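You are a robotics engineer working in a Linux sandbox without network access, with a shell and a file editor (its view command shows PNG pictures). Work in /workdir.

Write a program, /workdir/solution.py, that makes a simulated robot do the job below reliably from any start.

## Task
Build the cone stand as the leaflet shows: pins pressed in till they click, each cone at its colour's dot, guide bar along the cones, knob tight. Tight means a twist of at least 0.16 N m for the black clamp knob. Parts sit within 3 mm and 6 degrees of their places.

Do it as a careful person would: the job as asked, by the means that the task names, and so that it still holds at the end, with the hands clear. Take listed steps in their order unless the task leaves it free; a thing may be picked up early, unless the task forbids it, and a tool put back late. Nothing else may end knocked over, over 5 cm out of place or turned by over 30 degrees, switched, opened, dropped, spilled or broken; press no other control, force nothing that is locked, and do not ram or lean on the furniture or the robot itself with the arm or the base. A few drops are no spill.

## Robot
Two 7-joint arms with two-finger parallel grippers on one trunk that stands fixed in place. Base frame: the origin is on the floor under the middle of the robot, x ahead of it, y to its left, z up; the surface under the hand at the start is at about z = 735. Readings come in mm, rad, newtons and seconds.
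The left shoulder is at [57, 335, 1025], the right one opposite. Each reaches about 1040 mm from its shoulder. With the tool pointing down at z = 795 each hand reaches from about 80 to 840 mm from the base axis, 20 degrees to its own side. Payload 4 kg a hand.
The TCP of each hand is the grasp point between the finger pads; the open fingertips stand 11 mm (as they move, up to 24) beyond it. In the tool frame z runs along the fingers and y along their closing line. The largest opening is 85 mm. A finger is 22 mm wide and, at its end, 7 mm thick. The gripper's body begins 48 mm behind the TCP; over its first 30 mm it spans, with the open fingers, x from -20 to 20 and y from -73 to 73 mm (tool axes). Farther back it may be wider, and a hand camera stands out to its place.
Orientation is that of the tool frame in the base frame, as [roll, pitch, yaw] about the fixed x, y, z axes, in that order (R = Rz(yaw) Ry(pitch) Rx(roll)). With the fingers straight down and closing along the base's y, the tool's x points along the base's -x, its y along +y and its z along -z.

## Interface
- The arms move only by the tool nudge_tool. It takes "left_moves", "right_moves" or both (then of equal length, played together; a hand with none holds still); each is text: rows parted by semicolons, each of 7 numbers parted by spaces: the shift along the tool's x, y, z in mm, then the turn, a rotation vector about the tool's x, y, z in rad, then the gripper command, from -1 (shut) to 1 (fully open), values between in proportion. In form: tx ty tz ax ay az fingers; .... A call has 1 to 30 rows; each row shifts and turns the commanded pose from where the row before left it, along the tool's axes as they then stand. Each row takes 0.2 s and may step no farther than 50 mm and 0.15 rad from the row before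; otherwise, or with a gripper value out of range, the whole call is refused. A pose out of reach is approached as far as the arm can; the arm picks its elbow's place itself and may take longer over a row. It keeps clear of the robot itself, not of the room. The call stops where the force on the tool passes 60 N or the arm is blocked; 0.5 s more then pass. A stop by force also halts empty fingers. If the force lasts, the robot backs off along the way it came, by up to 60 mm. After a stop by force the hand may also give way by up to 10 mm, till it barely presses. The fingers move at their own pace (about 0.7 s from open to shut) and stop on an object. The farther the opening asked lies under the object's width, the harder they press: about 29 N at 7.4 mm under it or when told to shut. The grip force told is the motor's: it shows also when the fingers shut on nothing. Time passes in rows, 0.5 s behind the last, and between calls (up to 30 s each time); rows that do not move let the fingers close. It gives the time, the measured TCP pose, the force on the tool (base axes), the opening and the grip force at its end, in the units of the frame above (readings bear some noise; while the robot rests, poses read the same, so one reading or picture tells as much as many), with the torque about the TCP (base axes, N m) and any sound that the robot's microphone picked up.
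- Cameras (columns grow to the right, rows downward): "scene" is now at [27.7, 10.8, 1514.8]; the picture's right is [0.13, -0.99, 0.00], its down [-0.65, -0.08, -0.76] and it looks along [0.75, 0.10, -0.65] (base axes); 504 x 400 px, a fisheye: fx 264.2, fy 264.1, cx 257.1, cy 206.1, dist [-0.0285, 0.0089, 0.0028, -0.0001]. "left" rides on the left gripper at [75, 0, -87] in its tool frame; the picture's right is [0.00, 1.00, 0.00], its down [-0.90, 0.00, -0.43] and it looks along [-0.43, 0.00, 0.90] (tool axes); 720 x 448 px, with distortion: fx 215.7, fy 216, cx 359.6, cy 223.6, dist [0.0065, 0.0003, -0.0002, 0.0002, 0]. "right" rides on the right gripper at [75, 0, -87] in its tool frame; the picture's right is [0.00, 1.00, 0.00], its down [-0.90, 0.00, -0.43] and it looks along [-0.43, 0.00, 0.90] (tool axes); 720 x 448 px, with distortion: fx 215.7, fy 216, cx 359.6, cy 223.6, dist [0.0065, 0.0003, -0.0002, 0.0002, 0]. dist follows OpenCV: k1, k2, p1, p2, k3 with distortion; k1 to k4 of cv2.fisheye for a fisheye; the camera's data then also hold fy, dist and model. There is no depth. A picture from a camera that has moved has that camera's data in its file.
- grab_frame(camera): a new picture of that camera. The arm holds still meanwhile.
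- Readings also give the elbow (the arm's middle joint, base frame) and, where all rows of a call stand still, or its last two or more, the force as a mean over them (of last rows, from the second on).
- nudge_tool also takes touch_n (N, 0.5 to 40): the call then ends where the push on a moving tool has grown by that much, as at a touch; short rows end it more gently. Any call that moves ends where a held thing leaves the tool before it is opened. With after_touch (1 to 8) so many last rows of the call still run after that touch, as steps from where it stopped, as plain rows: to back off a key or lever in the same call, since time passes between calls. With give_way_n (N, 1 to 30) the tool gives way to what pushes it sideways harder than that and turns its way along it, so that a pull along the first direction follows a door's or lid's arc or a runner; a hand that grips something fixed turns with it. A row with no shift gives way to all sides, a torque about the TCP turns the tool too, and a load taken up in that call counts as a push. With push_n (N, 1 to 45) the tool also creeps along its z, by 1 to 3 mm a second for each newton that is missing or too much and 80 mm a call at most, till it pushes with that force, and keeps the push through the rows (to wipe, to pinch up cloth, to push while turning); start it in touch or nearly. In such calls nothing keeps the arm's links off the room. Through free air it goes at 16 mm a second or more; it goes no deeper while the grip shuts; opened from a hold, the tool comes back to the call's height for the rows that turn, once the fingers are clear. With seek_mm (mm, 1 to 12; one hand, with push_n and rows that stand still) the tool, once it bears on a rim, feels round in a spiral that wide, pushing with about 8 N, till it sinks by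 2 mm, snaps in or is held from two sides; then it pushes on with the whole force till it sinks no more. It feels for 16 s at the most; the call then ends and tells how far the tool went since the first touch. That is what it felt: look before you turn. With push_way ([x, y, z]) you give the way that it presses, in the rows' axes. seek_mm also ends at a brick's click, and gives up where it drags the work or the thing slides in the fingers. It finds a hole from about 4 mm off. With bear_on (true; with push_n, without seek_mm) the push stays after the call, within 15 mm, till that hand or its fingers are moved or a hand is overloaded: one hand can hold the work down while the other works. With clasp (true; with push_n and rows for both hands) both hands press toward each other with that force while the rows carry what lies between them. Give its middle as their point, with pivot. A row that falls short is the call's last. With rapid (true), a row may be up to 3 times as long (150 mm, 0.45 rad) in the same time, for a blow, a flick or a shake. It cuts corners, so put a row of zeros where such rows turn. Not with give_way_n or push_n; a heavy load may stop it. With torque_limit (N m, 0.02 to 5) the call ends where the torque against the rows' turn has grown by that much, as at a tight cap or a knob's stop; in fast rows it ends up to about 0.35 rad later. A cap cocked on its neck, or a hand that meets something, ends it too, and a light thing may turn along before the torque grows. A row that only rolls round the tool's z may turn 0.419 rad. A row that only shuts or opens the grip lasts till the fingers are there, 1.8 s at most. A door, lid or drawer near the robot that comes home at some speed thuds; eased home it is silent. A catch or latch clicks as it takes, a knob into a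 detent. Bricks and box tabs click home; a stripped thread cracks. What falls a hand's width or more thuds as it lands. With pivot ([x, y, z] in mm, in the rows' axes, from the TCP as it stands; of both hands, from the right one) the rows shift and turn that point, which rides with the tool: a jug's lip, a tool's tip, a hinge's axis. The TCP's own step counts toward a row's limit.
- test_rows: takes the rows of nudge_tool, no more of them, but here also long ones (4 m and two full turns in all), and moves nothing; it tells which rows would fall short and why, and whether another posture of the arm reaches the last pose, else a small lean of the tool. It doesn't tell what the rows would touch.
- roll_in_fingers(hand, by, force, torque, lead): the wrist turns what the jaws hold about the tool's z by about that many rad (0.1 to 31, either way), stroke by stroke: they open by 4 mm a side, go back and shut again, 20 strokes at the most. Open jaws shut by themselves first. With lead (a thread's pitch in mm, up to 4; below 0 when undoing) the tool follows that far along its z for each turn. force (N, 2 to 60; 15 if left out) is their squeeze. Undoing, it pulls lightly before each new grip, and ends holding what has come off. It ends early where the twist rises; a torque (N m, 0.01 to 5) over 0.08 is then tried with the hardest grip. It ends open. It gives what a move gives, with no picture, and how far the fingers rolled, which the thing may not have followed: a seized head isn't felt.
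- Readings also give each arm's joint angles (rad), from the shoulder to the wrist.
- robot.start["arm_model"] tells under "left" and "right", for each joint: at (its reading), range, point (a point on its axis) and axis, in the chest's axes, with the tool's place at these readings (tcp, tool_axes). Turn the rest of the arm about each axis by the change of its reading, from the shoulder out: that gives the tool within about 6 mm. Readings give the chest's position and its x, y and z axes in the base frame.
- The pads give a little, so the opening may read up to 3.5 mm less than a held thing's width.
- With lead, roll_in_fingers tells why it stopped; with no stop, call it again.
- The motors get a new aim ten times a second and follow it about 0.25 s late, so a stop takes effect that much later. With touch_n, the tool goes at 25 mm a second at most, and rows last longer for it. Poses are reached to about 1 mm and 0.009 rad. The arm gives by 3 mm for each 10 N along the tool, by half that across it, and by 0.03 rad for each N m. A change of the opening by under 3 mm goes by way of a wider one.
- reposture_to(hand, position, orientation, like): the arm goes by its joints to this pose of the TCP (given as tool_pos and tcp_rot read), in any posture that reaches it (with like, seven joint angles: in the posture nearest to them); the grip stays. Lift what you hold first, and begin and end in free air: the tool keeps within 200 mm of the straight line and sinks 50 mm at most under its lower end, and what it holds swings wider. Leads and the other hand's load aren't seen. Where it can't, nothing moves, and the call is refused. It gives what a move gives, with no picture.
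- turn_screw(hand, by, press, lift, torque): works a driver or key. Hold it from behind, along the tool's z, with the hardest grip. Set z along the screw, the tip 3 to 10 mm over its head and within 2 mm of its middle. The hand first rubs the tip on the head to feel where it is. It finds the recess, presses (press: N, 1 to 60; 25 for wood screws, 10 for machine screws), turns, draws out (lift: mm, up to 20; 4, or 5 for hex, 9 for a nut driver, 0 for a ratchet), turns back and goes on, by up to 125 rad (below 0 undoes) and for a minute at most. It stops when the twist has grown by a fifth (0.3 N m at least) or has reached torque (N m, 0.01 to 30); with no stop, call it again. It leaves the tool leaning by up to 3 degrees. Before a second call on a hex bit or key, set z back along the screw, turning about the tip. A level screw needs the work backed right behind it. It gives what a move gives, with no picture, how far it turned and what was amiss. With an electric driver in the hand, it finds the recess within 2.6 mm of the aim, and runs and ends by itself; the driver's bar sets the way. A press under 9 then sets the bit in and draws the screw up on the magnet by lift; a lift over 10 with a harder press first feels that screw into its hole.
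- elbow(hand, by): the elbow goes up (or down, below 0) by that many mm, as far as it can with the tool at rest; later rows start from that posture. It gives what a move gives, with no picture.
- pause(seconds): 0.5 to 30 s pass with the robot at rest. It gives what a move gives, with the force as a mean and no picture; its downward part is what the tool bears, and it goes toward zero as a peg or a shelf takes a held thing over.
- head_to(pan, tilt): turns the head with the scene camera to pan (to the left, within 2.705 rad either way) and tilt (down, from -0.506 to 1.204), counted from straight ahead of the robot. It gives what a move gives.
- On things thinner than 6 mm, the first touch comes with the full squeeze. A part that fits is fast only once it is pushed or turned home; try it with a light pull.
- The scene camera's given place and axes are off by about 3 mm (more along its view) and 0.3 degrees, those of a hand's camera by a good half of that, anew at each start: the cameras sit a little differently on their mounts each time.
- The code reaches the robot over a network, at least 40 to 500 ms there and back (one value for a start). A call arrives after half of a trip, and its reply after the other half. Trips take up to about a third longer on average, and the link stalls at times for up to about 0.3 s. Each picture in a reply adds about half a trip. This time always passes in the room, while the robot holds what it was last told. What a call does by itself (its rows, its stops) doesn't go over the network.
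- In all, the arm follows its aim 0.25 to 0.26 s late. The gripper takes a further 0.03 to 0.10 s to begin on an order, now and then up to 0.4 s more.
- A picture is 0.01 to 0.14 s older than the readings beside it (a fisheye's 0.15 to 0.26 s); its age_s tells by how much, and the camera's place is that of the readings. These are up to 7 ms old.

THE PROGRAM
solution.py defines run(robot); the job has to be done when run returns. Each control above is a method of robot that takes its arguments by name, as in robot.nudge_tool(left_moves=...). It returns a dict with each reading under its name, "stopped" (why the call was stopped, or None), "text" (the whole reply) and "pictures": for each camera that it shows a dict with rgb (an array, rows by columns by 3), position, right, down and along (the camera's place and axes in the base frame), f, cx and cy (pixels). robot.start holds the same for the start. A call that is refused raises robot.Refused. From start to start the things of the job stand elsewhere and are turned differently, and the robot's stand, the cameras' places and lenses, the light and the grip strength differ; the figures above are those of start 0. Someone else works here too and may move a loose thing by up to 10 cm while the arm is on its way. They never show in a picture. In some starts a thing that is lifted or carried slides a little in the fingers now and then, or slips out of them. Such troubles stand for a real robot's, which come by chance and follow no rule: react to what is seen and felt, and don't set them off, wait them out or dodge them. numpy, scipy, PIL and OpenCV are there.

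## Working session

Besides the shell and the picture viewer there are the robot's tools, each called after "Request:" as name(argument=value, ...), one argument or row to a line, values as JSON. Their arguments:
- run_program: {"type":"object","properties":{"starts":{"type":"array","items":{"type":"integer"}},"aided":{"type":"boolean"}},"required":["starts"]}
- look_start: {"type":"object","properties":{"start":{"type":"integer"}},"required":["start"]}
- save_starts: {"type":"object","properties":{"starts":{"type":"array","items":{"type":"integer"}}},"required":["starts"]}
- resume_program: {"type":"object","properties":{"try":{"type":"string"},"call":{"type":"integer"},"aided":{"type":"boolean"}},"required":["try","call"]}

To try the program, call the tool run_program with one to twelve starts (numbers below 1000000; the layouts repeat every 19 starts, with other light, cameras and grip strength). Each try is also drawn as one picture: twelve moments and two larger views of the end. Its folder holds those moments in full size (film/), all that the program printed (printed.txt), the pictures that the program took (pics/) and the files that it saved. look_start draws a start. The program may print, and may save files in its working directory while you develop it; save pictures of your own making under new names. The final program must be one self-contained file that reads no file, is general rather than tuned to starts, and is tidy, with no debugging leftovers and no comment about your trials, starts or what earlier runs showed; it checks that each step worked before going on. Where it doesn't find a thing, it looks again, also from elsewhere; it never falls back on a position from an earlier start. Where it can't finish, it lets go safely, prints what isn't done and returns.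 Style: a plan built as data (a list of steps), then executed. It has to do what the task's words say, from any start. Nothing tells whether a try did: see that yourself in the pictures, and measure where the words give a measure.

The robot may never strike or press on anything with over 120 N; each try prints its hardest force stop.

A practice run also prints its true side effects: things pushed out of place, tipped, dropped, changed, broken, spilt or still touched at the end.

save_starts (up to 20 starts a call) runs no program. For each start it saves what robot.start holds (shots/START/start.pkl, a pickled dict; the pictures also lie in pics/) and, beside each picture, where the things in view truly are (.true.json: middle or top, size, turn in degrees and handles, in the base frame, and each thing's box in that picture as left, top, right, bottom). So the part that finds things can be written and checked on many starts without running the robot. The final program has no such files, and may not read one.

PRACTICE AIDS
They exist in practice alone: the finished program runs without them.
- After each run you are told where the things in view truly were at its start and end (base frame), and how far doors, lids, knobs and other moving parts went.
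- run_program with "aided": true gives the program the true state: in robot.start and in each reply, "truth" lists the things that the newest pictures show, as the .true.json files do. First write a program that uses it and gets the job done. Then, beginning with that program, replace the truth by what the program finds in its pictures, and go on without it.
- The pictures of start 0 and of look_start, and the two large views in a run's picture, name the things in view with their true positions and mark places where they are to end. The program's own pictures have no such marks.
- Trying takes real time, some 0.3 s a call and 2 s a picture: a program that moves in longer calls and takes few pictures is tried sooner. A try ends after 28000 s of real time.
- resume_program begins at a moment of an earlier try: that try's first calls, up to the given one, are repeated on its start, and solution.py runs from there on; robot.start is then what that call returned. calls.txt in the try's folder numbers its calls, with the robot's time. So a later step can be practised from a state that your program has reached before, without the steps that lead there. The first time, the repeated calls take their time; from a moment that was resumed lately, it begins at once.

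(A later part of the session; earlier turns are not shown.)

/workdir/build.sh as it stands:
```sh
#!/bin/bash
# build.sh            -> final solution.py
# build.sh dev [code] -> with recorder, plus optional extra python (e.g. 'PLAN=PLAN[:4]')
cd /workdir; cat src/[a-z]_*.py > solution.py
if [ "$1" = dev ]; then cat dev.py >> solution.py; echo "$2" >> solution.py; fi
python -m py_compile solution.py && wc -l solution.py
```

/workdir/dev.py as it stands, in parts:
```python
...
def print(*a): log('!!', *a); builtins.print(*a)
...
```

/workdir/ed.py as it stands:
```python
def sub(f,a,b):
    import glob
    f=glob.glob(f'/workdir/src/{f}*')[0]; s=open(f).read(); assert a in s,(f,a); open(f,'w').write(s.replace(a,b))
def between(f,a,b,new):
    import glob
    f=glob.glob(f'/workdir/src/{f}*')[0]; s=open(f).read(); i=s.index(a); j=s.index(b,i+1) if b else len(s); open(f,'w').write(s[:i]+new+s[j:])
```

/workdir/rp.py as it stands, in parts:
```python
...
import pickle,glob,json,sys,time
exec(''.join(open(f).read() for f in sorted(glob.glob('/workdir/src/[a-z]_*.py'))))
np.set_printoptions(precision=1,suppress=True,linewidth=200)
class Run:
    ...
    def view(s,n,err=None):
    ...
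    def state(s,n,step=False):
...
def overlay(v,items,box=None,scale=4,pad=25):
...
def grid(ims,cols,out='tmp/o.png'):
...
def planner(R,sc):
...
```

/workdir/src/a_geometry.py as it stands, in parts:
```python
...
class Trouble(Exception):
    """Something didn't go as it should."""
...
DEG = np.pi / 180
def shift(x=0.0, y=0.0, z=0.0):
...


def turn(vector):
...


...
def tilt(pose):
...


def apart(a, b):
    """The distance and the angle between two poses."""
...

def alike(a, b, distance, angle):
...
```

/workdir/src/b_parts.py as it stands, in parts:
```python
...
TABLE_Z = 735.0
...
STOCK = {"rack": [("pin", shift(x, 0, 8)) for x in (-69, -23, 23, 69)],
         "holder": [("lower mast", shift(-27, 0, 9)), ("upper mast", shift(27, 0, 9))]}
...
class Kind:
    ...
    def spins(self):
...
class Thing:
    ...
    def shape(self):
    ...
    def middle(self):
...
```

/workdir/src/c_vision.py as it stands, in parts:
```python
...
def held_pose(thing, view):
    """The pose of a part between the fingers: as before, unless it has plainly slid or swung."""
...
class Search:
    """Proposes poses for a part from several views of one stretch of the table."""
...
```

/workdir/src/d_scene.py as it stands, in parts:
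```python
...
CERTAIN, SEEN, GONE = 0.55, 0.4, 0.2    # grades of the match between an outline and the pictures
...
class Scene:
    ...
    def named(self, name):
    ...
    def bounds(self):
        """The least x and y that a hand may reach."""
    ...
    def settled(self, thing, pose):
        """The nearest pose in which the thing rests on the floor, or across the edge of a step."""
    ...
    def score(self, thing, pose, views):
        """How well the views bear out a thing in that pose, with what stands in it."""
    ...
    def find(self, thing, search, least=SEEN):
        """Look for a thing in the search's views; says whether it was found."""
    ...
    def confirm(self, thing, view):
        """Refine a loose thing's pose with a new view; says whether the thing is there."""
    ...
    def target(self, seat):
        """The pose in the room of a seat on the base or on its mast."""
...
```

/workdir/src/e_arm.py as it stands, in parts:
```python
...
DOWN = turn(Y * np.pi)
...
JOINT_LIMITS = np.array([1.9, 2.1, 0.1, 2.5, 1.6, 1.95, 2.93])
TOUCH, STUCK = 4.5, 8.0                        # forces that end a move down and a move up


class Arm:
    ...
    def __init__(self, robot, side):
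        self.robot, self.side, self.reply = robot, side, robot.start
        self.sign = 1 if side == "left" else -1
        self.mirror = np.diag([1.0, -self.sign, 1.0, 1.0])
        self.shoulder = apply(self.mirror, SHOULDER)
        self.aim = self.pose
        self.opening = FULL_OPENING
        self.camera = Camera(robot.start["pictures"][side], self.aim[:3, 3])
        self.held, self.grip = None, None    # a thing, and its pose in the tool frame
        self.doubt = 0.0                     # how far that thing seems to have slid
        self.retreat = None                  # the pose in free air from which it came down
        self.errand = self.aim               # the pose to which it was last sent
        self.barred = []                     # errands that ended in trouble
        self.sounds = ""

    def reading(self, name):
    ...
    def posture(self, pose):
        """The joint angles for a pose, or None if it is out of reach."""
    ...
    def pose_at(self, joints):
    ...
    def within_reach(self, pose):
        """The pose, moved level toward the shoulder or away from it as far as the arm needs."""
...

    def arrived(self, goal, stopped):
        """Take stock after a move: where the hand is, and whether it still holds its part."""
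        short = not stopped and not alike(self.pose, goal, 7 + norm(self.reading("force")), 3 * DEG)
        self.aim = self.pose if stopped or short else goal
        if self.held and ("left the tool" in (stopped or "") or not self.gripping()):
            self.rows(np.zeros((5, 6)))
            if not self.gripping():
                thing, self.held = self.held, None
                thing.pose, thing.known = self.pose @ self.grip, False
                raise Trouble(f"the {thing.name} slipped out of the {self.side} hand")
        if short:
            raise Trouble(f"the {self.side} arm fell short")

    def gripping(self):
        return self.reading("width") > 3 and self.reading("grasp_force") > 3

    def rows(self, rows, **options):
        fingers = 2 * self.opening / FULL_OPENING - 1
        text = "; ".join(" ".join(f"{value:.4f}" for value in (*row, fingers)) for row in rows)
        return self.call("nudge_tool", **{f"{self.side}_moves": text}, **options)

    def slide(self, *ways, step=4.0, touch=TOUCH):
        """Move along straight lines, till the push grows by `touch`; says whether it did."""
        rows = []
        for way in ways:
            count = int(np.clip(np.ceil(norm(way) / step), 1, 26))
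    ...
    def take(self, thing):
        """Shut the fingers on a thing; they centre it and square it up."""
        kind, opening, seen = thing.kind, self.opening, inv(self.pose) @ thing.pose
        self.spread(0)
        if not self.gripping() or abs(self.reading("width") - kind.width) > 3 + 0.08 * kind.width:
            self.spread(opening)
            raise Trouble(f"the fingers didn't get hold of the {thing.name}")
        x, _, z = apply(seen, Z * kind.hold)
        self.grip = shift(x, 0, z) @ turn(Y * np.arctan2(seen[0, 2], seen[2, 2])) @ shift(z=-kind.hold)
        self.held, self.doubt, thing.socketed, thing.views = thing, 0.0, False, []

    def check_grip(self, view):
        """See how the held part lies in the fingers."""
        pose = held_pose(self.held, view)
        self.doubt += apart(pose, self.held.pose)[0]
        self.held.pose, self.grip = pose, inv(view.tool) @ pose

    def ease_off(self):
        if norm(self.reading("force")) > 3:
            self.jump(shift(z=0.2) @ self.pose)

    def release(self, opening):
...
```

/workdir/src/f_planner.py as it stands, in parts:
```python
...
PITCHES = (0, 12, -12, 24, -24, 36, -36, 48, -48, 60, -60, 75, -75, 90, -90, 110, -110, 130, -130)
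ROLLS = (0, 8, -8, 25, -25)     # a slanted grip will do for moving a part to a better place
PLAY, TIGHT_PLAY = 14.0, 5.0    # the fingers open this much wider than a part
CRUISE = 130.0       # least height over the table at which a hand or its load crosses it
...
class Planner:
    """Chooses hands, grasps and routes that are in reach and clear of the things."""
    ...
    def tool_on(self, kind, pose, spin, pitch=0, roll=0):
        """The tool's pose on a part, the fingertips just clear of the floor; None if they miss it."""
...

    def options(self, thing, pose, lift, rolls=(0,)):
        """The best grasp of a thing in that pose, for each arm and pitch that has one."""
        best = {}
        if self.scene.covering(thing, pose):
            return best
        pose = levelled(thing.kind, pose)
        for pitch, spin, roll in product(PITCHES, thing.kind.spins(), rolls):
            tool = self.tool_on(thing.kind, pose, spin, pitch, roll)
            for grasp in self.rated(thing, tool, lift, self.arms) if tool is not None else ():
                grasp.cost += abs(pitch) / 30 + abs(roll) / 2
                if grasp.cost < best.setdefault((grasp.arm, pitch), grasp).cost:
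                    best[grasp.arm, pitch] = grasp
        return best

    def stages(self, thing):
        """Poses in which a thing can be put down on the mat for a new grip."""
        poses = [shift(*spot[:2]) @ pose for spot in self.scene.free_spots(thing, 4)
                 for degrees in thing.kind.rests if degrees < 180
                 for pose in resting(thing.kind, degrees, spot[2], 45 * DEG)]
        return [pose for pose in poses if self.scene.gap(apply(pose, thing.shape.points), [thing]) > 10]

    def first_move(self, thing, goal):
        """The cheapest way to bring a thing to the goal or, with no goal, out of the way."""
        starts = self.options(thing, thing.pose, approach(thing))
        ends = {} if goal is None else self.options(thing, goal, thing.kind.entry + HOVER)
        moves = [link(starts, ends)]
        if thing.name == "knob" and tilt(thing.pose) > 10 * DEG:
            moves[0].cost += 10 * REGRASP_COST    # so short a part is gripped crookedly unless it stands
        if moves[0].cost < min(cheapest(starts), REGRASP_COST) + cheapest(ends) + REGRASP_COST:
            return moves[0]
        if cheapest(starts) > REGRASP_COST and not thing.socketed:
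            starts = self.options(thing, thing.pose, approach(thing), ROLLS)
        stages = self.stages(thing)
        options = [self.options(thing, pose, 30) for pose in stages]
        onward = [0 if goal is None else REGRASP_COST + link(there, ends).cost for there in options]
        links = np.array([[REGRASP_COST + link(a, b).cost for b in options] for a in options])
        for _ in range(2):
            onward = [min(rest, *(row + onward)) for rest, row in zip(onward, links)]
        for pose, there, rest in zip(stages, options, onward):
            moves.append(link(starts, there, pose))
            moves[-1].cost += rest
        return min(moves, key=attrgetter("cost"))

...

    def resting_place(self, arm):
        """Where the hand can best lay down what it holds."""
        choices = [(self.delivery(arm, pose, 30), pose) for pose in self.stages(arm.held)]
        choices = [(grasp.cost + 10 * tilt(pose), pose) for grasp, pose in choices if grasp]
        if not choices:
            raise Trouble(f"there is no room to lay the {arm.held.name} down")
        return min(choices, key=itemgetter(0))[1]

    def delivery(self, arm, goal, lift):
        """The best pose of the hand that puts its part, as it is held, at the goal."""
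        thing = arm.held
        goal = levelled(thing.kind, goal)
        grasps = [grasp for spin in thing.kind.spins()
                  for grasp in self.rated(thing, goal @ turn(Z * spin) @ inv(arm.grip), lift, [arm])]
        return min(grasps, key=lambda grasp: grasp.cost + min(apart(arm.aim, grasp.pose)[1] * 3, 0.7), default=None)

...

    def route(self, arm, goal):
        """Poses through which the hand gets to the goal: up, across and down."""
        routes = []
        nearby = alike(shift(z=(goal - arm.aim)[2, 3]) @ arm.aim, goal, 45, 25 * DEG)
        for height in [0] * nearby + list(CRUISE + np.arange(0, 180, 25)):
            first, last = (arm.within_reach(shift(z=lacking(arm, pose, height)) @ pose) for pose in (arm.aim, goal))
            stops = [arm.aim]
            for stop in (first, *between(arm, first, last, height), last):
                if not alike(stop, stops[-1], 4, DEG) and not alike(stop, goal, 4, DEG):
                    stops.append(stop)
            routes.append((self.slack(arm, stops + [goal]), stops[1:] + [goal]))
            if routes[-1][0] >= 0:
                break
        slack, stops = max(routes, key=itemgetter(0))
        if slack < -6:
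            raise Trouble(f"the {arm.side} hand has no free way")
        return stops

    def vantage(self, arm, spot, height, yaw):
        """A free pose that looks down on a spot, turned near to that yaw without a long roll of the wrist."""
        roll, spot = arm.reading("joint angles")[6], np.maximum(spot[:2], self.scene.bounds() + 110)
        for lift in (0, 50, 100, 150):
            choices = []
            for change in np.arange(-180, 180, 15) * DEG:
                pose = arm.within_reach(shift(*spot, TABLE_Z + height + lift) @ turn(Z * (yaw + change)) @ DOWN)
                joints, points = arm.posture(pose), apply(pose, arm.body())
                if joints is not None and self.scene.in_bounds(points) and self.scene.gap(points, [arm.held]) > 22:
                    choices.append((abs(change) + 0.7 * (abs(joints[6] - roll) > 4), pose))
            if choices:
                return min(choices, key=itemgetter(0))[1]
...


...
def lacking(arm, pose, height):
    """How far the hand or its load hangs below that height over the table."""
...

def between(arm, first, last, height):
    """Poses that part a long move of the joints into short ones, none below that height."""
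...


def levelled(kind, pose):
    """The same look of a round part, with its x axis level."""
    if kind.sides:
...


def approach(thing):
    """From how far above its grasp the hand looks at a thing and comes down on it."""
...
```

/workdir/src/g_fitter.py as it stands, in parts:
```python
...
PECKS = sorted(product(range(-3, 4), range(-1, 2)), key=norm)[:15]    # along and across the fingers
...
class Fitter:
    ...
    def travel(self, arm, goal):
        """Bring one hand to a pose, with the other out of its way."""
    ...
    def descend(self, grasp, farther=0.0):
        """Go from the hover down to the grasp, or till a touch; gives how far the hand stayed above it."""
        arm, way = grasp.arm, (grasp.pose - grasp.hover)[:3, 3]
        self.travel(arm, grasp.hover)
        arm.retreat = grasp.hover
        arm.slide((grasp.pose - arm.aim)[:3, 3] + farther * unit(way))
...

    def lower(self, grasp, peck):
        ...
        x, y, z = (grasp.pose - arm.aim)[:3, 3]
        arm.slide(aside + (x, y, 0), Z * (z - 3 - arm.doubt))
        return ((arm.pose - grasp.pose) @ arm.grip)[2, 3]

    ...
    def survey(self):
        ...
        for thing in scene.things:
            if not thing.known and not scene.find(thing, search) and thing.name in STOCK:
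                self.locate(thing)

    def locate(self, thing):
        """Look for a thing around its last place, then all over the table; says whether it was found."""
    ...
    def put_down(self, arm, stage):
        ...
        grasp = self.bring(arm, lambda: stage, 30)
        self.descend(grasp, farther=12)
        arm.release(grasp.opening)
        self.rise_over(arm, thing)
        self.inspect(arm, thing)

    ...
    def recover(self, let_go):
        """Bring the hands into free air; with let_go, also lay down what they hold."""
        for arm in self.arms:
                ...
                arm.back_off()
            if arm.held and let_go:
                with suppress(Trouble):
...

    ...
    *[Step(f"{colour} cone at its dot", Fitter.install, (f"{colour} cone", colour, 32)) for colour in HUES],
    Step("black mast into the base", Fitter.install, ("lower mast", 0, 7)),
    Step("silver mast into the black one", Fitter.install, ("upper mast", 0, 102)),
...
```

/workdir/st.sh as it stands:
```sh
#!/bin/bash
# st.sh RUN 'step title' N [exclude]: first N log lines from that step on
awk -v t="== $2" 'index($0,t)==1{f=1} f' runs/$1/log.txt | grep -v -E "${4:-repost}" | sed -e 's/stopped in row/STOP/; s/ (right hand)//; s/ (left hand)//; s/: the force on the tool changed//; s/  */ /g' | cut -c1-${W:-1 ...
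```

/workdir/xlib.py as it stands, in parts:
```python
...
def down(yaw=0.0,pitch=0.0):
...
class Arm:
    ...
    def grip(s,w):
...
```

```bash
cd /workdir && W=150 ./st.sh 014_start50 'silver mast' 34 'repost|confirm_base|first_move'; cat > tmp/v.py <<'EOF'
import sys; sys.path.insert(0,'/workdir')
from rp import *
R=Run('014_start50'); st=[x for x in R.recs if 'step' in x][-1]; ims=[]
for n in [n for n in sorted(R.looks) if n>st['n']][2:8]:
    sc,h=R.state(n); v=R.view(n)
    if h is None: continue
    im=overlay(v,[(h.shape,h.pose),(h.shape,held_pose(h,v))],(260,90,460,420),2); cv2.putText(im,str(n),(5,20),0,0.7,(0,255,255),2); ims.append(im)
grid(ims,4)
EOF
python tmp/v.py
```

```text
== silver mast into the black one call 390 clock 998.8 real 1966
 391 +1.9 r rows2 [0. 0. 0.] g28 @[590.3 -60. 901.6] F[-0.1 -0.2 -0.1] w28.4/0.0 
 396 look right
 confirm upper mast True [ 415.3 -297.8 806. ] t0.0 h89.6 ERR [0.3 0.2 0. ] t0 h-90.0 0.34
 397 +5.0 r rows19 [ 0.2 0.1 74. ] g28 touch_n=4.5 @[ 414.4 -297.4 834.8] F[ 0.2 -1.2 -0.3] w28.4/0.1 
 398 look right
 confirm upper mast True [ 414.8 -297.4 806. ] t0.0 h89.4 ERR [-0.2 0.6 0. ] t0 h-90.0 0.60
 399 +1.7 r rows2 [0. 0. 0.] g0 @[ 414.5 -297.4 835.2] F[-0.3 0.6 -0.2] w14.1/25.1 
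 400 +3.7 r rows15 [ 0. 0. -74.] g0 touch_n=8.0 @[ 414.7 -297.9 908.2] F[-0.3 0.8 -0.1] w5.6/22.1 
 405 look right
 held_pose upper mast d[-2. -0.1 10. ] 31.0 -0.08>0.30 [581. -59.6 933.1] t30.7 h179.9 ERR [-2. 4.4 33.1] t5 h-77.0
 409 look right
 held_pose upper mast d[1.6 0.4 3.1] 33.3 0.17>0.56 [602. -57. 933.] t33.1 h179.6 ERR [-7. -0. 28.] t32 h-79.0
 414 look right
 held_pose upper mast d[ 0.8 -0. 19.5] 0.0 0.08>0.28 [590.5 -56.5 919.4] t0.2 h179.8 ERR [10.5 0.5 7.4] t2 h-77.0
 416 look right
 held_pose upper mast d[0. 0. 0.] 0.0 0.37>0.37 [590.7 -58.3 932. ] t0.1 h179.8 ERR [ 9.7 -0.3 8. ] t2 h-77.0
 418 +1.8 r rows27 [ 6. 0. 138.1] g0 touch_n=4.5 @[591.6 -58.9 980.4] F[ 0.2 -0.5 0.1] w5.7/22.5 STOP 6
 lower (0, 0) h20.0 miss [0.1 0.3]
 419 +1.4 r rows3 [ -0.9 0.1 -12.9] g0 touch_n=8.0 @[591.9 -59.1 994. ] F[ 1.5 -0.2 -0.2] w5.7/23.3 
 420 +2.2 r rows27 [ 4.9 0.2 138.1] g0 touch_n=4.5 @[589.2 -59.2 968. ] F[-1.2 0.9 0.5] w5.7/23.1 STOP 8
 lower (-1, 0) h7.6 miss [-2.3 0. ]
 421 +1.9 r rows6 [ 0.9 -0.2 -25.4] g0 touch_n=8.0 @[591.6 -58.3 993.9] F[-0.2 0.9 -1.1] w5.7/22.7 
 422 +2.3 r rows27 [ 6.2 -1.1 138.1] g0 touch_n=4.5 @[591.8 -58.4 968.2] F[-0.8 -0.3 0.9] w5.7/22.9 STOP 8
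 lower (0, -1) h7.8 miss [0.3 0.8]
 423 +2.0 r rows6 [ -1.6 0.6 -25.1] g0 touch_n=8.0 @[590.8 -57.5 993. ] F[ 0.6 -0.9 0.1] w5.7/22.9 
 424 +2.2 r rows27 [ 6.2 1.5 138.1] g0 touch_n=4.5 @[591.8 -59.4 968.1] F[-0.7 0.5 0.8] w5.7/23.0 STOP 8
 lower (0, 1) h7.7 miss [ 0.3 -0.2]
 425 +1.8 r rows6 [ -1.6 -0.4 -25.2] g0 touch_n=8.0 @[590.6 -58.7 994. ] F[ 1. -0.7 -1.2] w5.7/23.1 
 426 +2.2 r rows27 [ 7.5 0.2 138. ] g0 touch_n=4.5 @[591.6 -58.8 967.9] F[-0.1 -0.1 0.5] w5.7/23.3 STOP 7
 lower (1, 0) h7.5 miss [0. 0.4]
 427 +1.9 r rows6 [ -1.5 0.2 -25.4] g0 touch_n=8.0 @[591. -58.5 992.8] F[-0.3 -0.3 -1.6] w5.7/23.2 
 428 +5.5 r rows27 [ 5.1 -1.1 138.1] g0 touch_n=4.5 @[589.1 -57.3 885.7] F[-0.7 -0.4 0.1] w5.7/23.2 STOP 23: the force on the tool change
 lower (-1, -1) h-74.7 miss [-2.1 1.9]
```

View /workdir/tmp/o.png

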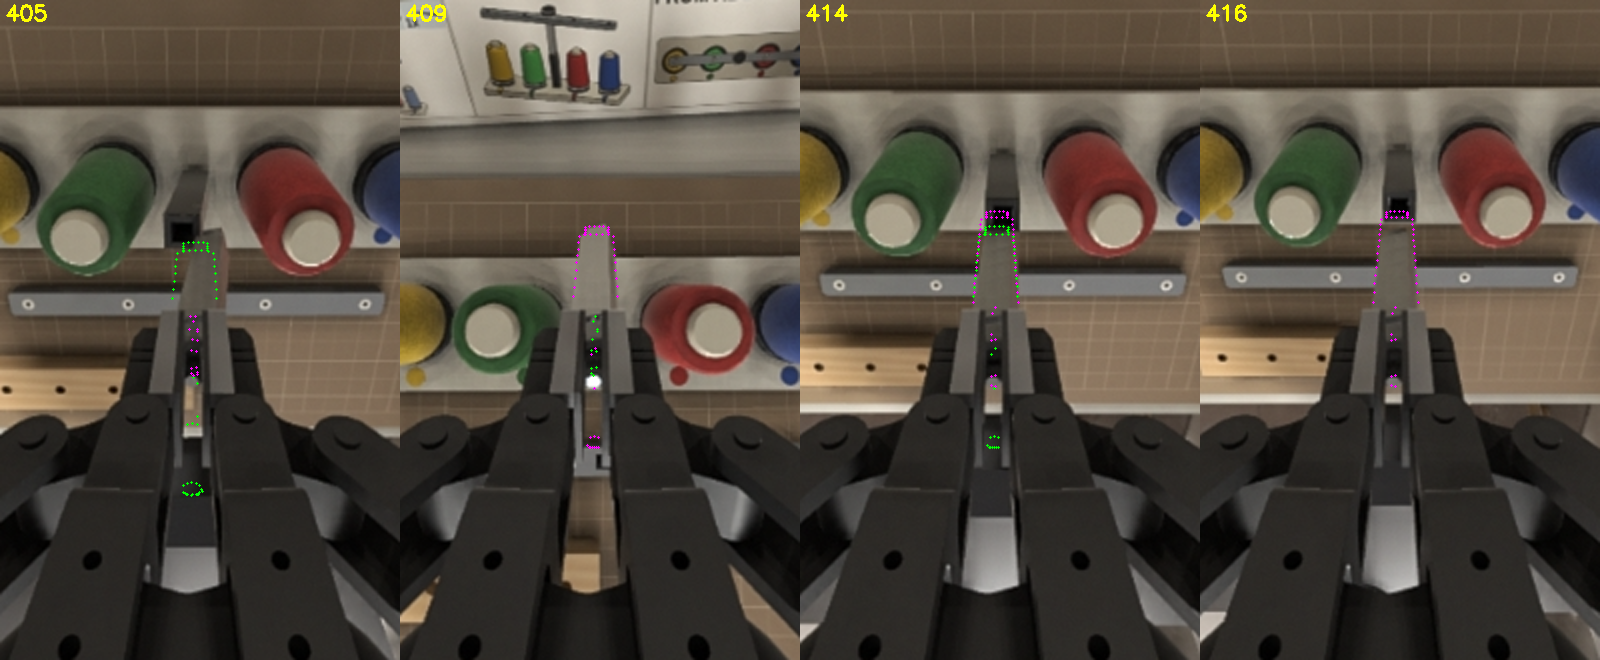

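```bash
cd /workdir && W=150 ./st.sh 014_start51 'red cone' 17 'confirm_base' | tail -12; echo; W=150 ./st.sh 014_start62 'pin at -55' 200 'confirm_base' | grep -B7 -A5 "no free way"; echo;  W=150 ./st.sh 014_start51 'pad at -135' 9 'repost|confirm_base|first' ; echo; grep -h "find insert" runs/014_start57/log.txt | cut -c1-100
```

```text
 267 +2.7 l repost e[-0.1 0.2 0.1] dj0.02 j7=0.5 @[432.5 469.8 968.7] F[-0.5 0.3 -0.2] w48.8/0.0 
 268 +2.6 l repost e[-0.3 0.1 -0.4] dj0.14 j7=1.0 @[ 233.1 609.7 1034.6] F[ 0.2 -0.1 -0.2] w48.8/0.2 
 269 +2.2 r repost e[ 0.5 0.2 -0.5] dj0.03 j7=0.1 @[ 492.3 -376.4 882.5] F[-0.2 -0.3 0.1] w63.2/0.1 
 270 +1.1 r repost e[-0.7 0.1 -0. ] dj0.03 j7=0.1 @[ 491.1 -376.5 873.9] F[-0.1 0.1 0.2] w63.2/0.1 
 271 look right
 confirm red cone True [ 491.7 -376.4 783. ] t0.0 ERR [-0.3 -0.4 0. ] t0 0.81
 first_move red cone [ 491.7 -376.4 783. ] 0.0 right z[ -0. 0. -10.] x[10. 0. -0.]
 272 +14.1 r rows19 [-0. -0.2 72. ] g63 touch_n=4.5 @[ 492.5 -376.9 801.5] F[0.5 0.2 0. ] w63.2/0.0 
 273 look right
 confirm red cone True [ 491.8 -376.5 783. ] t0.0 ERR [-0.2 -0.5 0. ] t0 0.65
 274 +8.2 r rows2 [0. 0. 0.] g0 @[ 492.4 -377.3 801.7] F[ 0.8 -0.2 -0.8] w49.5/38.0 
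 275 +3.4 r rows15 [ 0. 0. -72.] g0 touch_n=8.0 @[ 490.8 -377.2 858.4] F[-0.4 -0.3 0.6] w0.1/31.6 STOP 14: the held thing left the tool

 140 +1.3 r rows2 [0. 0. 0.] g26 @[ 514.7 -245.7 768. ] F[ 0.4 -0.4 -0.8] w25.7/0.0 
 141 +2.1 r rows7 [ -0.3 0.1 -30.2] g26 touch_n=8.0 @[ 515. -245.2 797.1] F[-0.3 0.3 1.1] w25.7/0.1 
 142 +0.9 r repost e[0.2 0.5 0.3] dj0.03 j7=-0.2 @[ 514.9 -245.3 808.4] F[ 0.1 0.2 -0.2] w25.7/0.0 
 143 look right
 confirm pin True [ 495.9 -245.7 747. ] t90.0 0.57
 first_move pin [ 495.9 -245.7 747. ] 9.4 right z[-6.7 0. -7.4] x[ 7.4 -0. -6.7]
 first_move pin [ 495.9 -245.7 747. ] 9.4 right z[-6.7 0. -7.4] x[ 7.4 -0. -6.7]
!! pin at -55 mm: the right hand has no free way
 first_move pin [ 495.9 -245.7 747. ] 13.9 right z[-2.6 0. -9.7] x[ 9.7 -0.1 -2.6]
 first_move pin [ 495.9 -245.7 747. ] 13.9 right z[-2.6 0. -9.7] x[ 9.7 -0.1 -2.6]
 144 +10.5 r repost e[-0.1 -0.4 0. ] dj0.02 j7=-0.1 @[ 516. -246.2 809. ] F[-0.3 -0.2 0.9] w25.7/0.0 
 145 look right
 confirm pin True [ 495.3 -245.7 747. ] t90.0 0.56

== pad at -135 mm call 144 clock 381.5 real 950
 149 look left
 confirm pad True [616.7 527.4 745.3] t9.2 ERR [-0.3 0.4 0.3] t9 0.76
 151 +2.9 l rows10 [ 5.6 0. 35.9] g70 touch_n=4.5 @[618.6 528.4 759.3] F[0.2 0.6 0.5] w70.0/0.1 
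 152 look left
 find pad True [713.1 523.3 741. ] t0.0 ERR [0.1 0.3 0. ] t0 0.70
 confirm pad True [713.1 523.3 741. ] t0.0 ERR [0.1 0.3 0. ] t0 0.70
!! pad at -135 mm: the pad has moved
 153 +7.1 l rows8 [ -5.6 0. -35.9] g70 touch_n=8.0 @[619.9 525.9 795.9] F[-1. 0. 0.2] w70.0/0.0 

  find insert True [ 487.2 -194.2  758. ] t0.0 ERR [ 0.2 -0.2  0. ] t0 0.87
  find insert True [ 412.2 -247.3  758. ] t0.0 ERR [ 0.2 -0.3  0. ] t0 0.83
  find insert True [583.9 186.  758. ] t0.0 ERR [-0.1  0.   0. ] t0 0.82
  find insert True [377.8 180.1 761. ] t80.9 ERR [-206.2   -5.9    3. ] t0 0.49
  find insert False [377.8 180.1 761. ] t80.9 ERR [-206.2   -5.9    3. ] t0 0.00
  find insert False [377.8 180.1 761. ] t80.9 ERR [-206.2   -5.9    3. ] t0 0.00
  find insert False [377.8 180.1 761. ] t80.9 ERR [-206.2   -5.9    3. ] t0 0.00
  find insert False [377.8 180.1 761. ] t80.9 ERR [-206.2   -5.9    3. ] t0 0.00
  find insert False [377.8 180.1 761. ] t80.9 ERR [-206.2   -5.9    3. ] t0 0.00
  find insert False [377.8 180.1 761. ] t80.9 ERR [-206.2   -5.9    3. ] t0 0.00
  find insert True [753.8 347.1 755. ] t11.1 ERR [-0.2  0.1  0. ] t11 0.72
```

```bash
cd /workdir && W=150 ./st.sh 014_start51 'red cone' 26 'confirm_base' | tail -9; cat >> rp.py <<'EOF'
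def why(P,arm,goal):
    _s=Planner.slack
    def slack(p,arm,stops): r=_s(p,arm,stops); print('     ',round(r,1),[(s[:3,3].round().tolist(),arm.posture(s) is not None) for s in stops[1:-1]]); return r
    Planner.slack=slack; print('from',arm.aim[:3,3],arm.posture(arm.aim),'to',goal[:3,3],arm.posture(goal))
    try: P.route(arm,goal)
    except Trouble as e: print(e)
    Planner.slack=_s
EOF
cat > tmp/v.py <<'EOF'
import sys; sys.path.insert(0,'/workdir')
from rp import *
R=Run('014_start62'); sc,_=R.state(143); P=planner(R,sc); a=P.arms[0]; a.aim=R.looks[143]['arms'][0]['aim']; a.opening=26
t=[t for t in sc.named('pin') if t.loose][0]; sc.confirm(t,R.view(143)); m=P.first_move(t,sc.target(shift(-55,0,6))); why(P,a,m.grasp.hover)
EOF
python tmp/v.py
```

```text
 276 +1.9 r rows5 [0. 0. 0.] g0 @[ 490.9 -377.2 858.6] F[-0.4 0.2 0.7] w0.1/31.4 
!! red cone at its dot: the red cone slipped out of the right hand
 277 +1.6 r rows4 [ 0.9 -0.8 -15.5] g0 touch_n=8.0 @[ 491.7 -376.8 874. ] F[ 0.1 -0.4 -0.1] w0.1/31.7 
!! red cone at its dot: the right hand has no free way
!! red cone at its dot: the right hand has no free way
!! red cone at its dot: the right hand has no free way
!! red cone at its dot: the right hand has no free way
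!! red cone at its dot: the right hand has no free way
 278 +1.7 r repost e[ 0.2 -0.4 -0.4] dj0.03 j7=0.1 @[ 491.9 -376.8 888.6] F[ 0.3 -0.7 -0.2] w0.1/31.0 Traceback (most recent call last):
  File "/workdir/tmp/v.py", line 4, in <module>
    t=[t for t in sc.named('pin') if t.loose][0]; sc.confirm(t,R.view(143)); m=P.first_move(t,sc.target(shift(-55,0,6))); why(P,a,m.grasp.hover)
                                                                                                                                  ^^^^^^^^^^^^^
AttributeError: 'NoneType' object has no attribute 'hover'
```

```bash
cd /workdir; tail -4 runs/014_start51/log.txt | cut -c1-130; cat > tmp/v.py <<'EOF'
import sys; sys.path.insert(0,'/workdir')
from rp import *
R=Run('014_start62'); sc,_=R.state(145); P=planner(R,sc); a=P.arms[0]; a.aim=R.looks[143]['arms'][0]['aim']; a.opening=26
t=min(sc.named('pin'),key=lambda t:norm(t.middle[:2]-(496,-246))); print([(p.middle,p.seat is not None) for p in sc.named('pin')])
m=P.first_move(t,sc.target(shift(-55,0,6))); why(P,a,m.grasp.hover)
R=Run('014_start51'); sc,_=R.state(273); P=planner(R,sc); a=P.arms[0]; a.aim=R.looks[271]['arms'][0]['aim']; a.opening=0; t=sc.named('red cone')[0]; t.known=False
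a.reply['right_joint angles']=a.posture(a.aim)
why(P,a,P.vantage(a,t.middle[:2]+(-50,-70),220,0))
EOF
python tmp/v.py
```

```text
   278 +1.7 r repost e[ 0.2 -0.4 -0.4] dj0.03 j7=0.1 @[ 491.9 -376.8  888.6] F[ 0.3 -0.7 -0.2] w0.1/31.0 
   279 +2.3 r repost e[-0.2 -0.3  0.1] dj0.04 j7=0.0 @[ 356.8 -335.3 1035.1] F[-0.3  0.1 -0.2] w0.1/31.2 
!! Not done: red cone at its dot; yellow cone at its dot; green cone at its dot; blue cone at its dot; black mast into the base; s
!! clock 764.9 real 1596
[(array([482.6, -61.9, 784. ]), True), (array([483.1, 128.1, 784. ]), True), (array([ 495.9, -245.7,  747. ]), False), (array([483.3, 208.1, 784. ]), True)]
from [ 514.7 -245.8  808.1] [ 0.2  0.7  0.   1.8  0.   0.7 -0.2] to [ 521.1 -245.9  808.1] [ 0.1  1.2  0.   0.8 -0.1  1.9 -0.1]
      -inf [([515.0, -246.0, 889.0], True), ([521.0, -246.0, 890.0], False)]
      -inf [([515.0, -246.0, 914.0], True), ([521.0, -246.0, 915.0], False)]
      -inf [([515.0, -246.0, 939.0], True), ([521.0, -246.0, 940.0], False)]
      -inf [([515.0, -246.0, 964.0], True), ([521.0, -246.0, 965.0], False)]
      -inf [([515.0, -246.0, 989.0], True), ([521.0, -246.0, 990.0], False)]
      -inf [([515.0, -246.0, 1014.0], True), ([521.0, -246.0, 1015.0], False)]
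      -inf [([515.0, -246.0, 1039.0], True), ([521.0, -246.0, 1040.0], False)]
      -inf [([515.0, -246.0, 1064.0], True), ([515.0, -247.0, 1065.0], False)]
the right hand has no free way
from [ 491.8 -376.6  873.9] [-0.1  0.5  0.   1.8 -0.   0.8  0.1] to [ 441.7 -368.4  955. ] [-0.1  0.3  0.   1.8 -0.   1.  -2.8]
      -inf [([492.0, -377.0, 889.0], True)]
      -inf [([492.0, -377.0, 914.0], True)]
      -inf [([492.0, -377.0, 939.0], True)]
      -inf [([492.0, -377.0, 964.0], True), ([442.0, -368.0, 964.0], True)]
      -inf [([492.0, -377.0, 989.0], True), ([442.0, -368.0, 989.0], True)]
      -inf [([492.0, -377.0, 1014.0], True), ([442.0, -368.0, 1014.0], True)]
      -inf [([492.0, -377.0, 1039.0], True), ([442.0, -368.0, 1039.0], True)]
      -inf [([492.0, -377.0, 1064.0], True), ([442.0, -368.0, 1064.0], True)]
the right hand has no free way
```

```bash
cd /workdir && cat > tmp/e.py <<'EOF'
import sys; sys.path.insert(0,'/workdir')
from ed import *
between('f_','    def route(self','    def vantage','''    def turning_places(self, arm, poses):
        """Poses over the berth with the wrist rolled as in the given ones; there it has room to roll."""
        berth = arm.posture(arm.within_reach(shift(*self.berth(arm), TABLE_Z + 320) @ turn(Z * np.pi) @ DOWN))
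        return [arm.pose_at([*berth[:6], joints[6]]) for joints in map(arm.posture, poses) if joints is not None]

    def route(self, arm, goal):
        """Poses through which the hand gets to the goal: up, across and down."""
        routes = []
        nearby = alike(shift(z=(goal - arm.aim)[2, 3]) @ arm.aim, goal, 45, 25 * DEG)
        for detour, height in product((False, True), [0] * nearby + list(CRUISE + np.arange(0, 180, 25))):
            first, last = raised(arm, arm.aim, height), raised(arm, goal, height)
            bends = [first, *self.turning_places(arm, [first, last] * detour), last]
            stops = [arm.aim]
            for stop in [first] + [pose for a, b in pairwise(bends) for pose in (*between(arm, a, b, height), b)]:
                if not alike(stop, stops[-1], 4, DEG) and not alike(stop, goal, 4, DEG):
                    stops.append(stop)
            routes.append((self.slack(arm, stops + [goal]), stops[1:] + [goal]))
            if routes[-1][0] >= 0:
                break
        slack, stops = max(routes, key=itemgetter(0))
        if slack < -6:
            raise Trouble(f"the {arm.side} hand has no free way")
        return stops

''')
sub('f_','self.scene.bounds() + 110','self.scene.bounds() + 120')
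between('f_','def between(arm','def levelled','''def swung_up(arm, joints, height):
    """The pose of these joint angles, lifted by the shoulder till nothing hangs below that height."""
    while lacking(arm, arm.pose_at(joints), height) and joints[1] > -1:
        joints[1] -= 0.02
    return arm.pose_at(joints)


def raised(arm, pose, height):
    """The pose lifted to that height: straight up if the arm can."""
    above, joints = arm.within_reach(shift(z=lacking(arm, pose, height)) @ pose), arm.posture(pose)
    return above if joints is None or arm.posture(above) is not None else swung_up(arm, joints, height)


def between(arm, first, last, height):
    """Poses that part a long move of the joints into short ones, none below that height."""
    start, end = arm.posture(first), arm.posture(last)
    if start is None or end is None:
        return []
    count = int(abs(end - start)[:6].max() / 0.8)
    return [swung_up(arm, joints, height) for joints in np.linspace(start, end, count + 2)[1:-1]]


''')
# rough grips
sub('f_','''ROLLS = (0, 8, -8, 25, -25)     # a slanted grip will do for moving a part to a better place
''','''ROUGH_GRIPS = list(product((0, 8, -8, 25, -25), (0, 0.5)))    # slanted, or nearer to the part's foot
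''')
sub('f_','def options(self, thing, pose, lift, rolls=(0,)):','def options(self, thing, pose, lift, grips=((0, 0),)):')
sub('f_','''        for pitch, spin, roll in product(PITCHES, thing.kind.spins(), rolls):
            tool = self.tool_on(thing.kind, pose, spin, pitch, roll)''','''        for pitch, spin, (roll, lower) in product(PITCHES, thing.kind.spins(), grips):
            tool = self.tool_on(thing.kind, pose @ shift(z=-lower * thing.kind.hold), spin, pitch, roll)''')
sub('f_','abs(pitch) / 30 + abs(roll) / 2','abs(pitch) / 30 + abs(roll) / 2 + 6 * lower')
sub('f_','approach(thing), ROLLS)','approach(thing), ROUGH_GRIPS)')
# laying down
sub('f_','''    def stages(self, thing):
        """Poses in which a thing can be put down on the mat for a new grip."""''','''    def stages(self, thing, tilts=()):
        """Poses in which a thing can be put down on the mat: as it rests, or with one of these tilts."""''')
sub('f_','for degrees in thing.kind.rests if degrees < 180','for degrees in thing.kind.rests + tilts if degrees < 180')
between('f_','    def resting_place','    def delivery','''    def resting_place(self, arm):
        """Where the hand can best lay down what it holds. A rod held by its end is laid aslant."""
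        for tilts in ((), (65,), (50,)):
            choices = [(self.delivery(arm, pose, 30), pose) for pose in self.stages(arm.held, tilts)]
            choices = [(grasp.cost + 10 * tilt(pose), pose) for grasp, pose in choices if grasp]
            if choices:
                return min(choices, key=itemgetter(0))[1]
        raise Trouble(f"there is no room to lay the {arm.held.name} down")

''')
# slides
sub('e_','''        self.doubt = 0.0                     # how far that thing seems to have slid
''','''        self.width = 0.0                     # of that thing, where it is gripped
        self.doubt = 0.0                     # how far it seems to have slid
''')
sub('e_','''TOUCH, STUCK = 4.5, 8.0                        # forces that end a move down and a move up
''','''TOUCH, STUCK = 4.5, 8.0                        # forces that end a move down and a move up
MOST_DOUBT = 22.0                              # a part that has slid farther is gripped anew
''')
between('e_','    def arrived(self','    def gripping','''    def arrived(self, goal, stopped):
        """Take stock after a move: where the hand is, and whether it still holds its part."""
        short = not stopped and not alike(self.pose, goal, 7 + norm(self.reading("force")), 3 * DEG)
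        self.aim = self.pose if stopped or short else goal
        if self.held and ("left the tool" in (stopped or "") or not self.firm()):
            self.rows(np.zeros((5, 6)))
            if not self.firm():
                self.note_slip()
        if short:
            raise Trouble(f"the {self.side} arm fell short")

    def firm(self):
        return self.gripping() and self.reading("width") > self.width - 3.3

    def note_slip(self):
        """The fingers have closed farther: the part is gone, or hangs by its narrow end."""
        thing, kind = self.held, self.held.kind
        if self.gripping():
            self.grip = self.grip @ shift(z=kind.hold - kind.shape.height)
            self.width, self.doubt = self.reading("width"), np.inf
            raise Trouble(f"the {thing.name} has slid to its end in the {self.side} hand")
        self.held, thing.pose, thing.known = None, self.pose @ self.grip, False
        raise Trouble(f"the {thing.name} slipped out of the {self.side} hand")

''')
sub('e_','''        self.held, self.doubt, thing.socketed, thing.views = thing, 0.0, False, []
''','''        self.held, self.width, self.doubt = thing, self.reading("width"), 0.0
        thing.socketed, thing.views = False, []
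''')
between('e_','    def check_grip','    def ease_off','''    def check_grip(self, view):
        """See how the held part lies in the fingers."""
        pose = held_pose(self.held, view)
        self.doubt += apart(pose, self.held.pose)[0]
        if self.doubt < MOST_DOUBT:
            self.held.pose, self.grip = pose, inv(view.tool) @ pose

''')
sub('g_','''        arm.slide(aside + (x, y, 0), Z * (z - 3 - arm.doubt))
''','''        if not arm.slide(aside + (x, y, 0), Z * (z - 12 - arm.doubt)):
            raise Trouble(f"the {arm.held.name} met nothing")
''')
sub('g_','''        self.travel(arm, grasp.hover)
        for peck in PECKS:''','''        if arm.doubt >= MOST_DOUBT:
            raise Trouble(f"the {arm.held.name} lies badly in the fingers")
        self.travel(arm, grasp.hover)
        for peck in PECKS:''')
sub('g_','''        """Bring the hands into free air; with let_go, also lay down what they hold."""''','''        """Bring the hands into free air, and lay down a part that is held badly or, with let_go, any."""''')
sub('g_','if arm.held and let_go:','if arm.held and (let_go or arm.doubt >= MOST_DOUBT):')
sub('g_','''        self.descend(grasp, farther=12)
        arm.release(grasp.opening)
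''','''        self.descend(grasp, farther=40)
        arm.release(grasp.opening)
        thing.pose = self.scene.settled(thing, thing.pose)
''')
sub('g_','''            if not thing.known and not scene.find(thing, search) and thing.name in STOCK:
                self.locate(thing)
''','''            found = thing.known or scene.find(thing, search, CERTAIN if thing.loose else SEEN)
            if not found and thing.name in STOCK:
                self.locate(thing)
        for thing in scene.things:
            if thing.loose and not thing.known:
                self.locate(thing)
''')
EOF
python tmp/e.py; ./build.sh; cat >> tmp/v.py <<'EOF'
def show(P,t,goal):
    t0=time.time(); m=P.first_move(t,goal); g=m.grasp
    print(t.name,t.middle,t.pose[:3,2]*10,round(m.cost,1),*(g and (g.arm.side,round(g.cost,1),g.opening,g.pose[:3,3],g.pose[:3,2]*10,g.pose[:3,1]*10) or ()),m.stage is not None and (m.stage[:3,3],m.stage[:3,2]),round(time.time()-t0))
R=Run('014_start50'); ns=sorted(R.looks); sc,_=R.state(ns[-1]); t=sc.named('upper mast')[0]; V=[R.view(n) for n in ns[-3:]]; t.known=False
print(sc.find(t,Search(V,(400,-200),(700,100))),sc.score(t,t.pose,t.views)); P=planner(R,sc); show(P,t,sc.target(shift(z=102)))
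grid([overlay(v,[(t.shape,t.pose)],scale=3) for v in V],3)
for name in ('upper mast','lower mast','pin'):
    a=P.arms[0]; t=sc.named(name)[0]; a.held=t; a.grip=inv(P.tool_on(t.kind,shift(z=900),0))@shift(z=900); p=P.resting_place(a); print(name,p[:3,3],p[:3,2]*10)
EOF
python tmp/v.py
```

```text
1839 solution.py
[(array([482.6, -61.9, 784. ]), True), (array([483.1, 128.1, 784. ]), True), (array([ 495.9, -245.7,  747. ]), False), (array([483.3, 208.1, 784. ]), True)]
from [ 514.7 -245.8  808.1] [ 0.2  0.7  0.   1.8  0.   0.7 -0.2] to [ 521.1 -245.9  808.1] [ 0.1  1.2  0.   0.8 -0.1  1.9 -0.1]
      13.7 [([515.0, -246.0, 889.0], True), ([546.0, -241.0, 897.0], True), ([552.0, -242.0, 896.0], True)]
from [ 491.8 -376.6  873.9] [-0.1  0.5  0.   1.8 -0.   0.8  0.1] to [ 441.7 -358.4  955. ] [-0.1  0.3  0.   1.8 -0.   1.  -2.8]
      -inf [([492.0, -377.0, 889.0], True)]
      -inf [([492.0, -377.0, 914.0], True)]
      -inf [([492.0, -377.0, 939.0], True)]
      -inf [([492.0, -377.0, 964.0], True), ([442.0, -358.0, 964.0], True)]
      -inf [([492.0, -377.0, 989.0], True), ([442.0, -358.0, 989.0], True)]
      -inf [([492.0, -377.0, 1014.0], True), ([442.0, -358.0, 1014.0], True)]
      -inf [([492.0, -377.0, 1039.0], True), ([442.0, -358.0, 1039.0], True)]
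      -inf [([492.0, -377.0, 1064.0], True), ([442.0, -358.0, 1064.0], True)]
      22.0 [([492.0, -377.0, 889.0], True), ([357.0, -335.0, 1055.0], True), ([357.0, -335.0, 1055.0], True)]
True 0.6041500022996904
upper mast [505.5 -65.5 762.9] [-9.8 -1.1 -1.3] 35.1 right 15.3 28.0 [520.7 -64.4 781.1] [ 3.8  0.8 -9.2] [ 1.2 -9.9 -0.4] (array([ 701.3, -346.2,  748. ]), array([-1.,  0.,  0.])) 2
upper mast [ 696.  -346.2  745.5] [-9.1  0.   4.2]
lower mast [519.8 248.3 745.5] [-6.4 -6.4  4.2]
pin [ 678.8 -326.2  744.6] [-9.1  0.   4.2]
```

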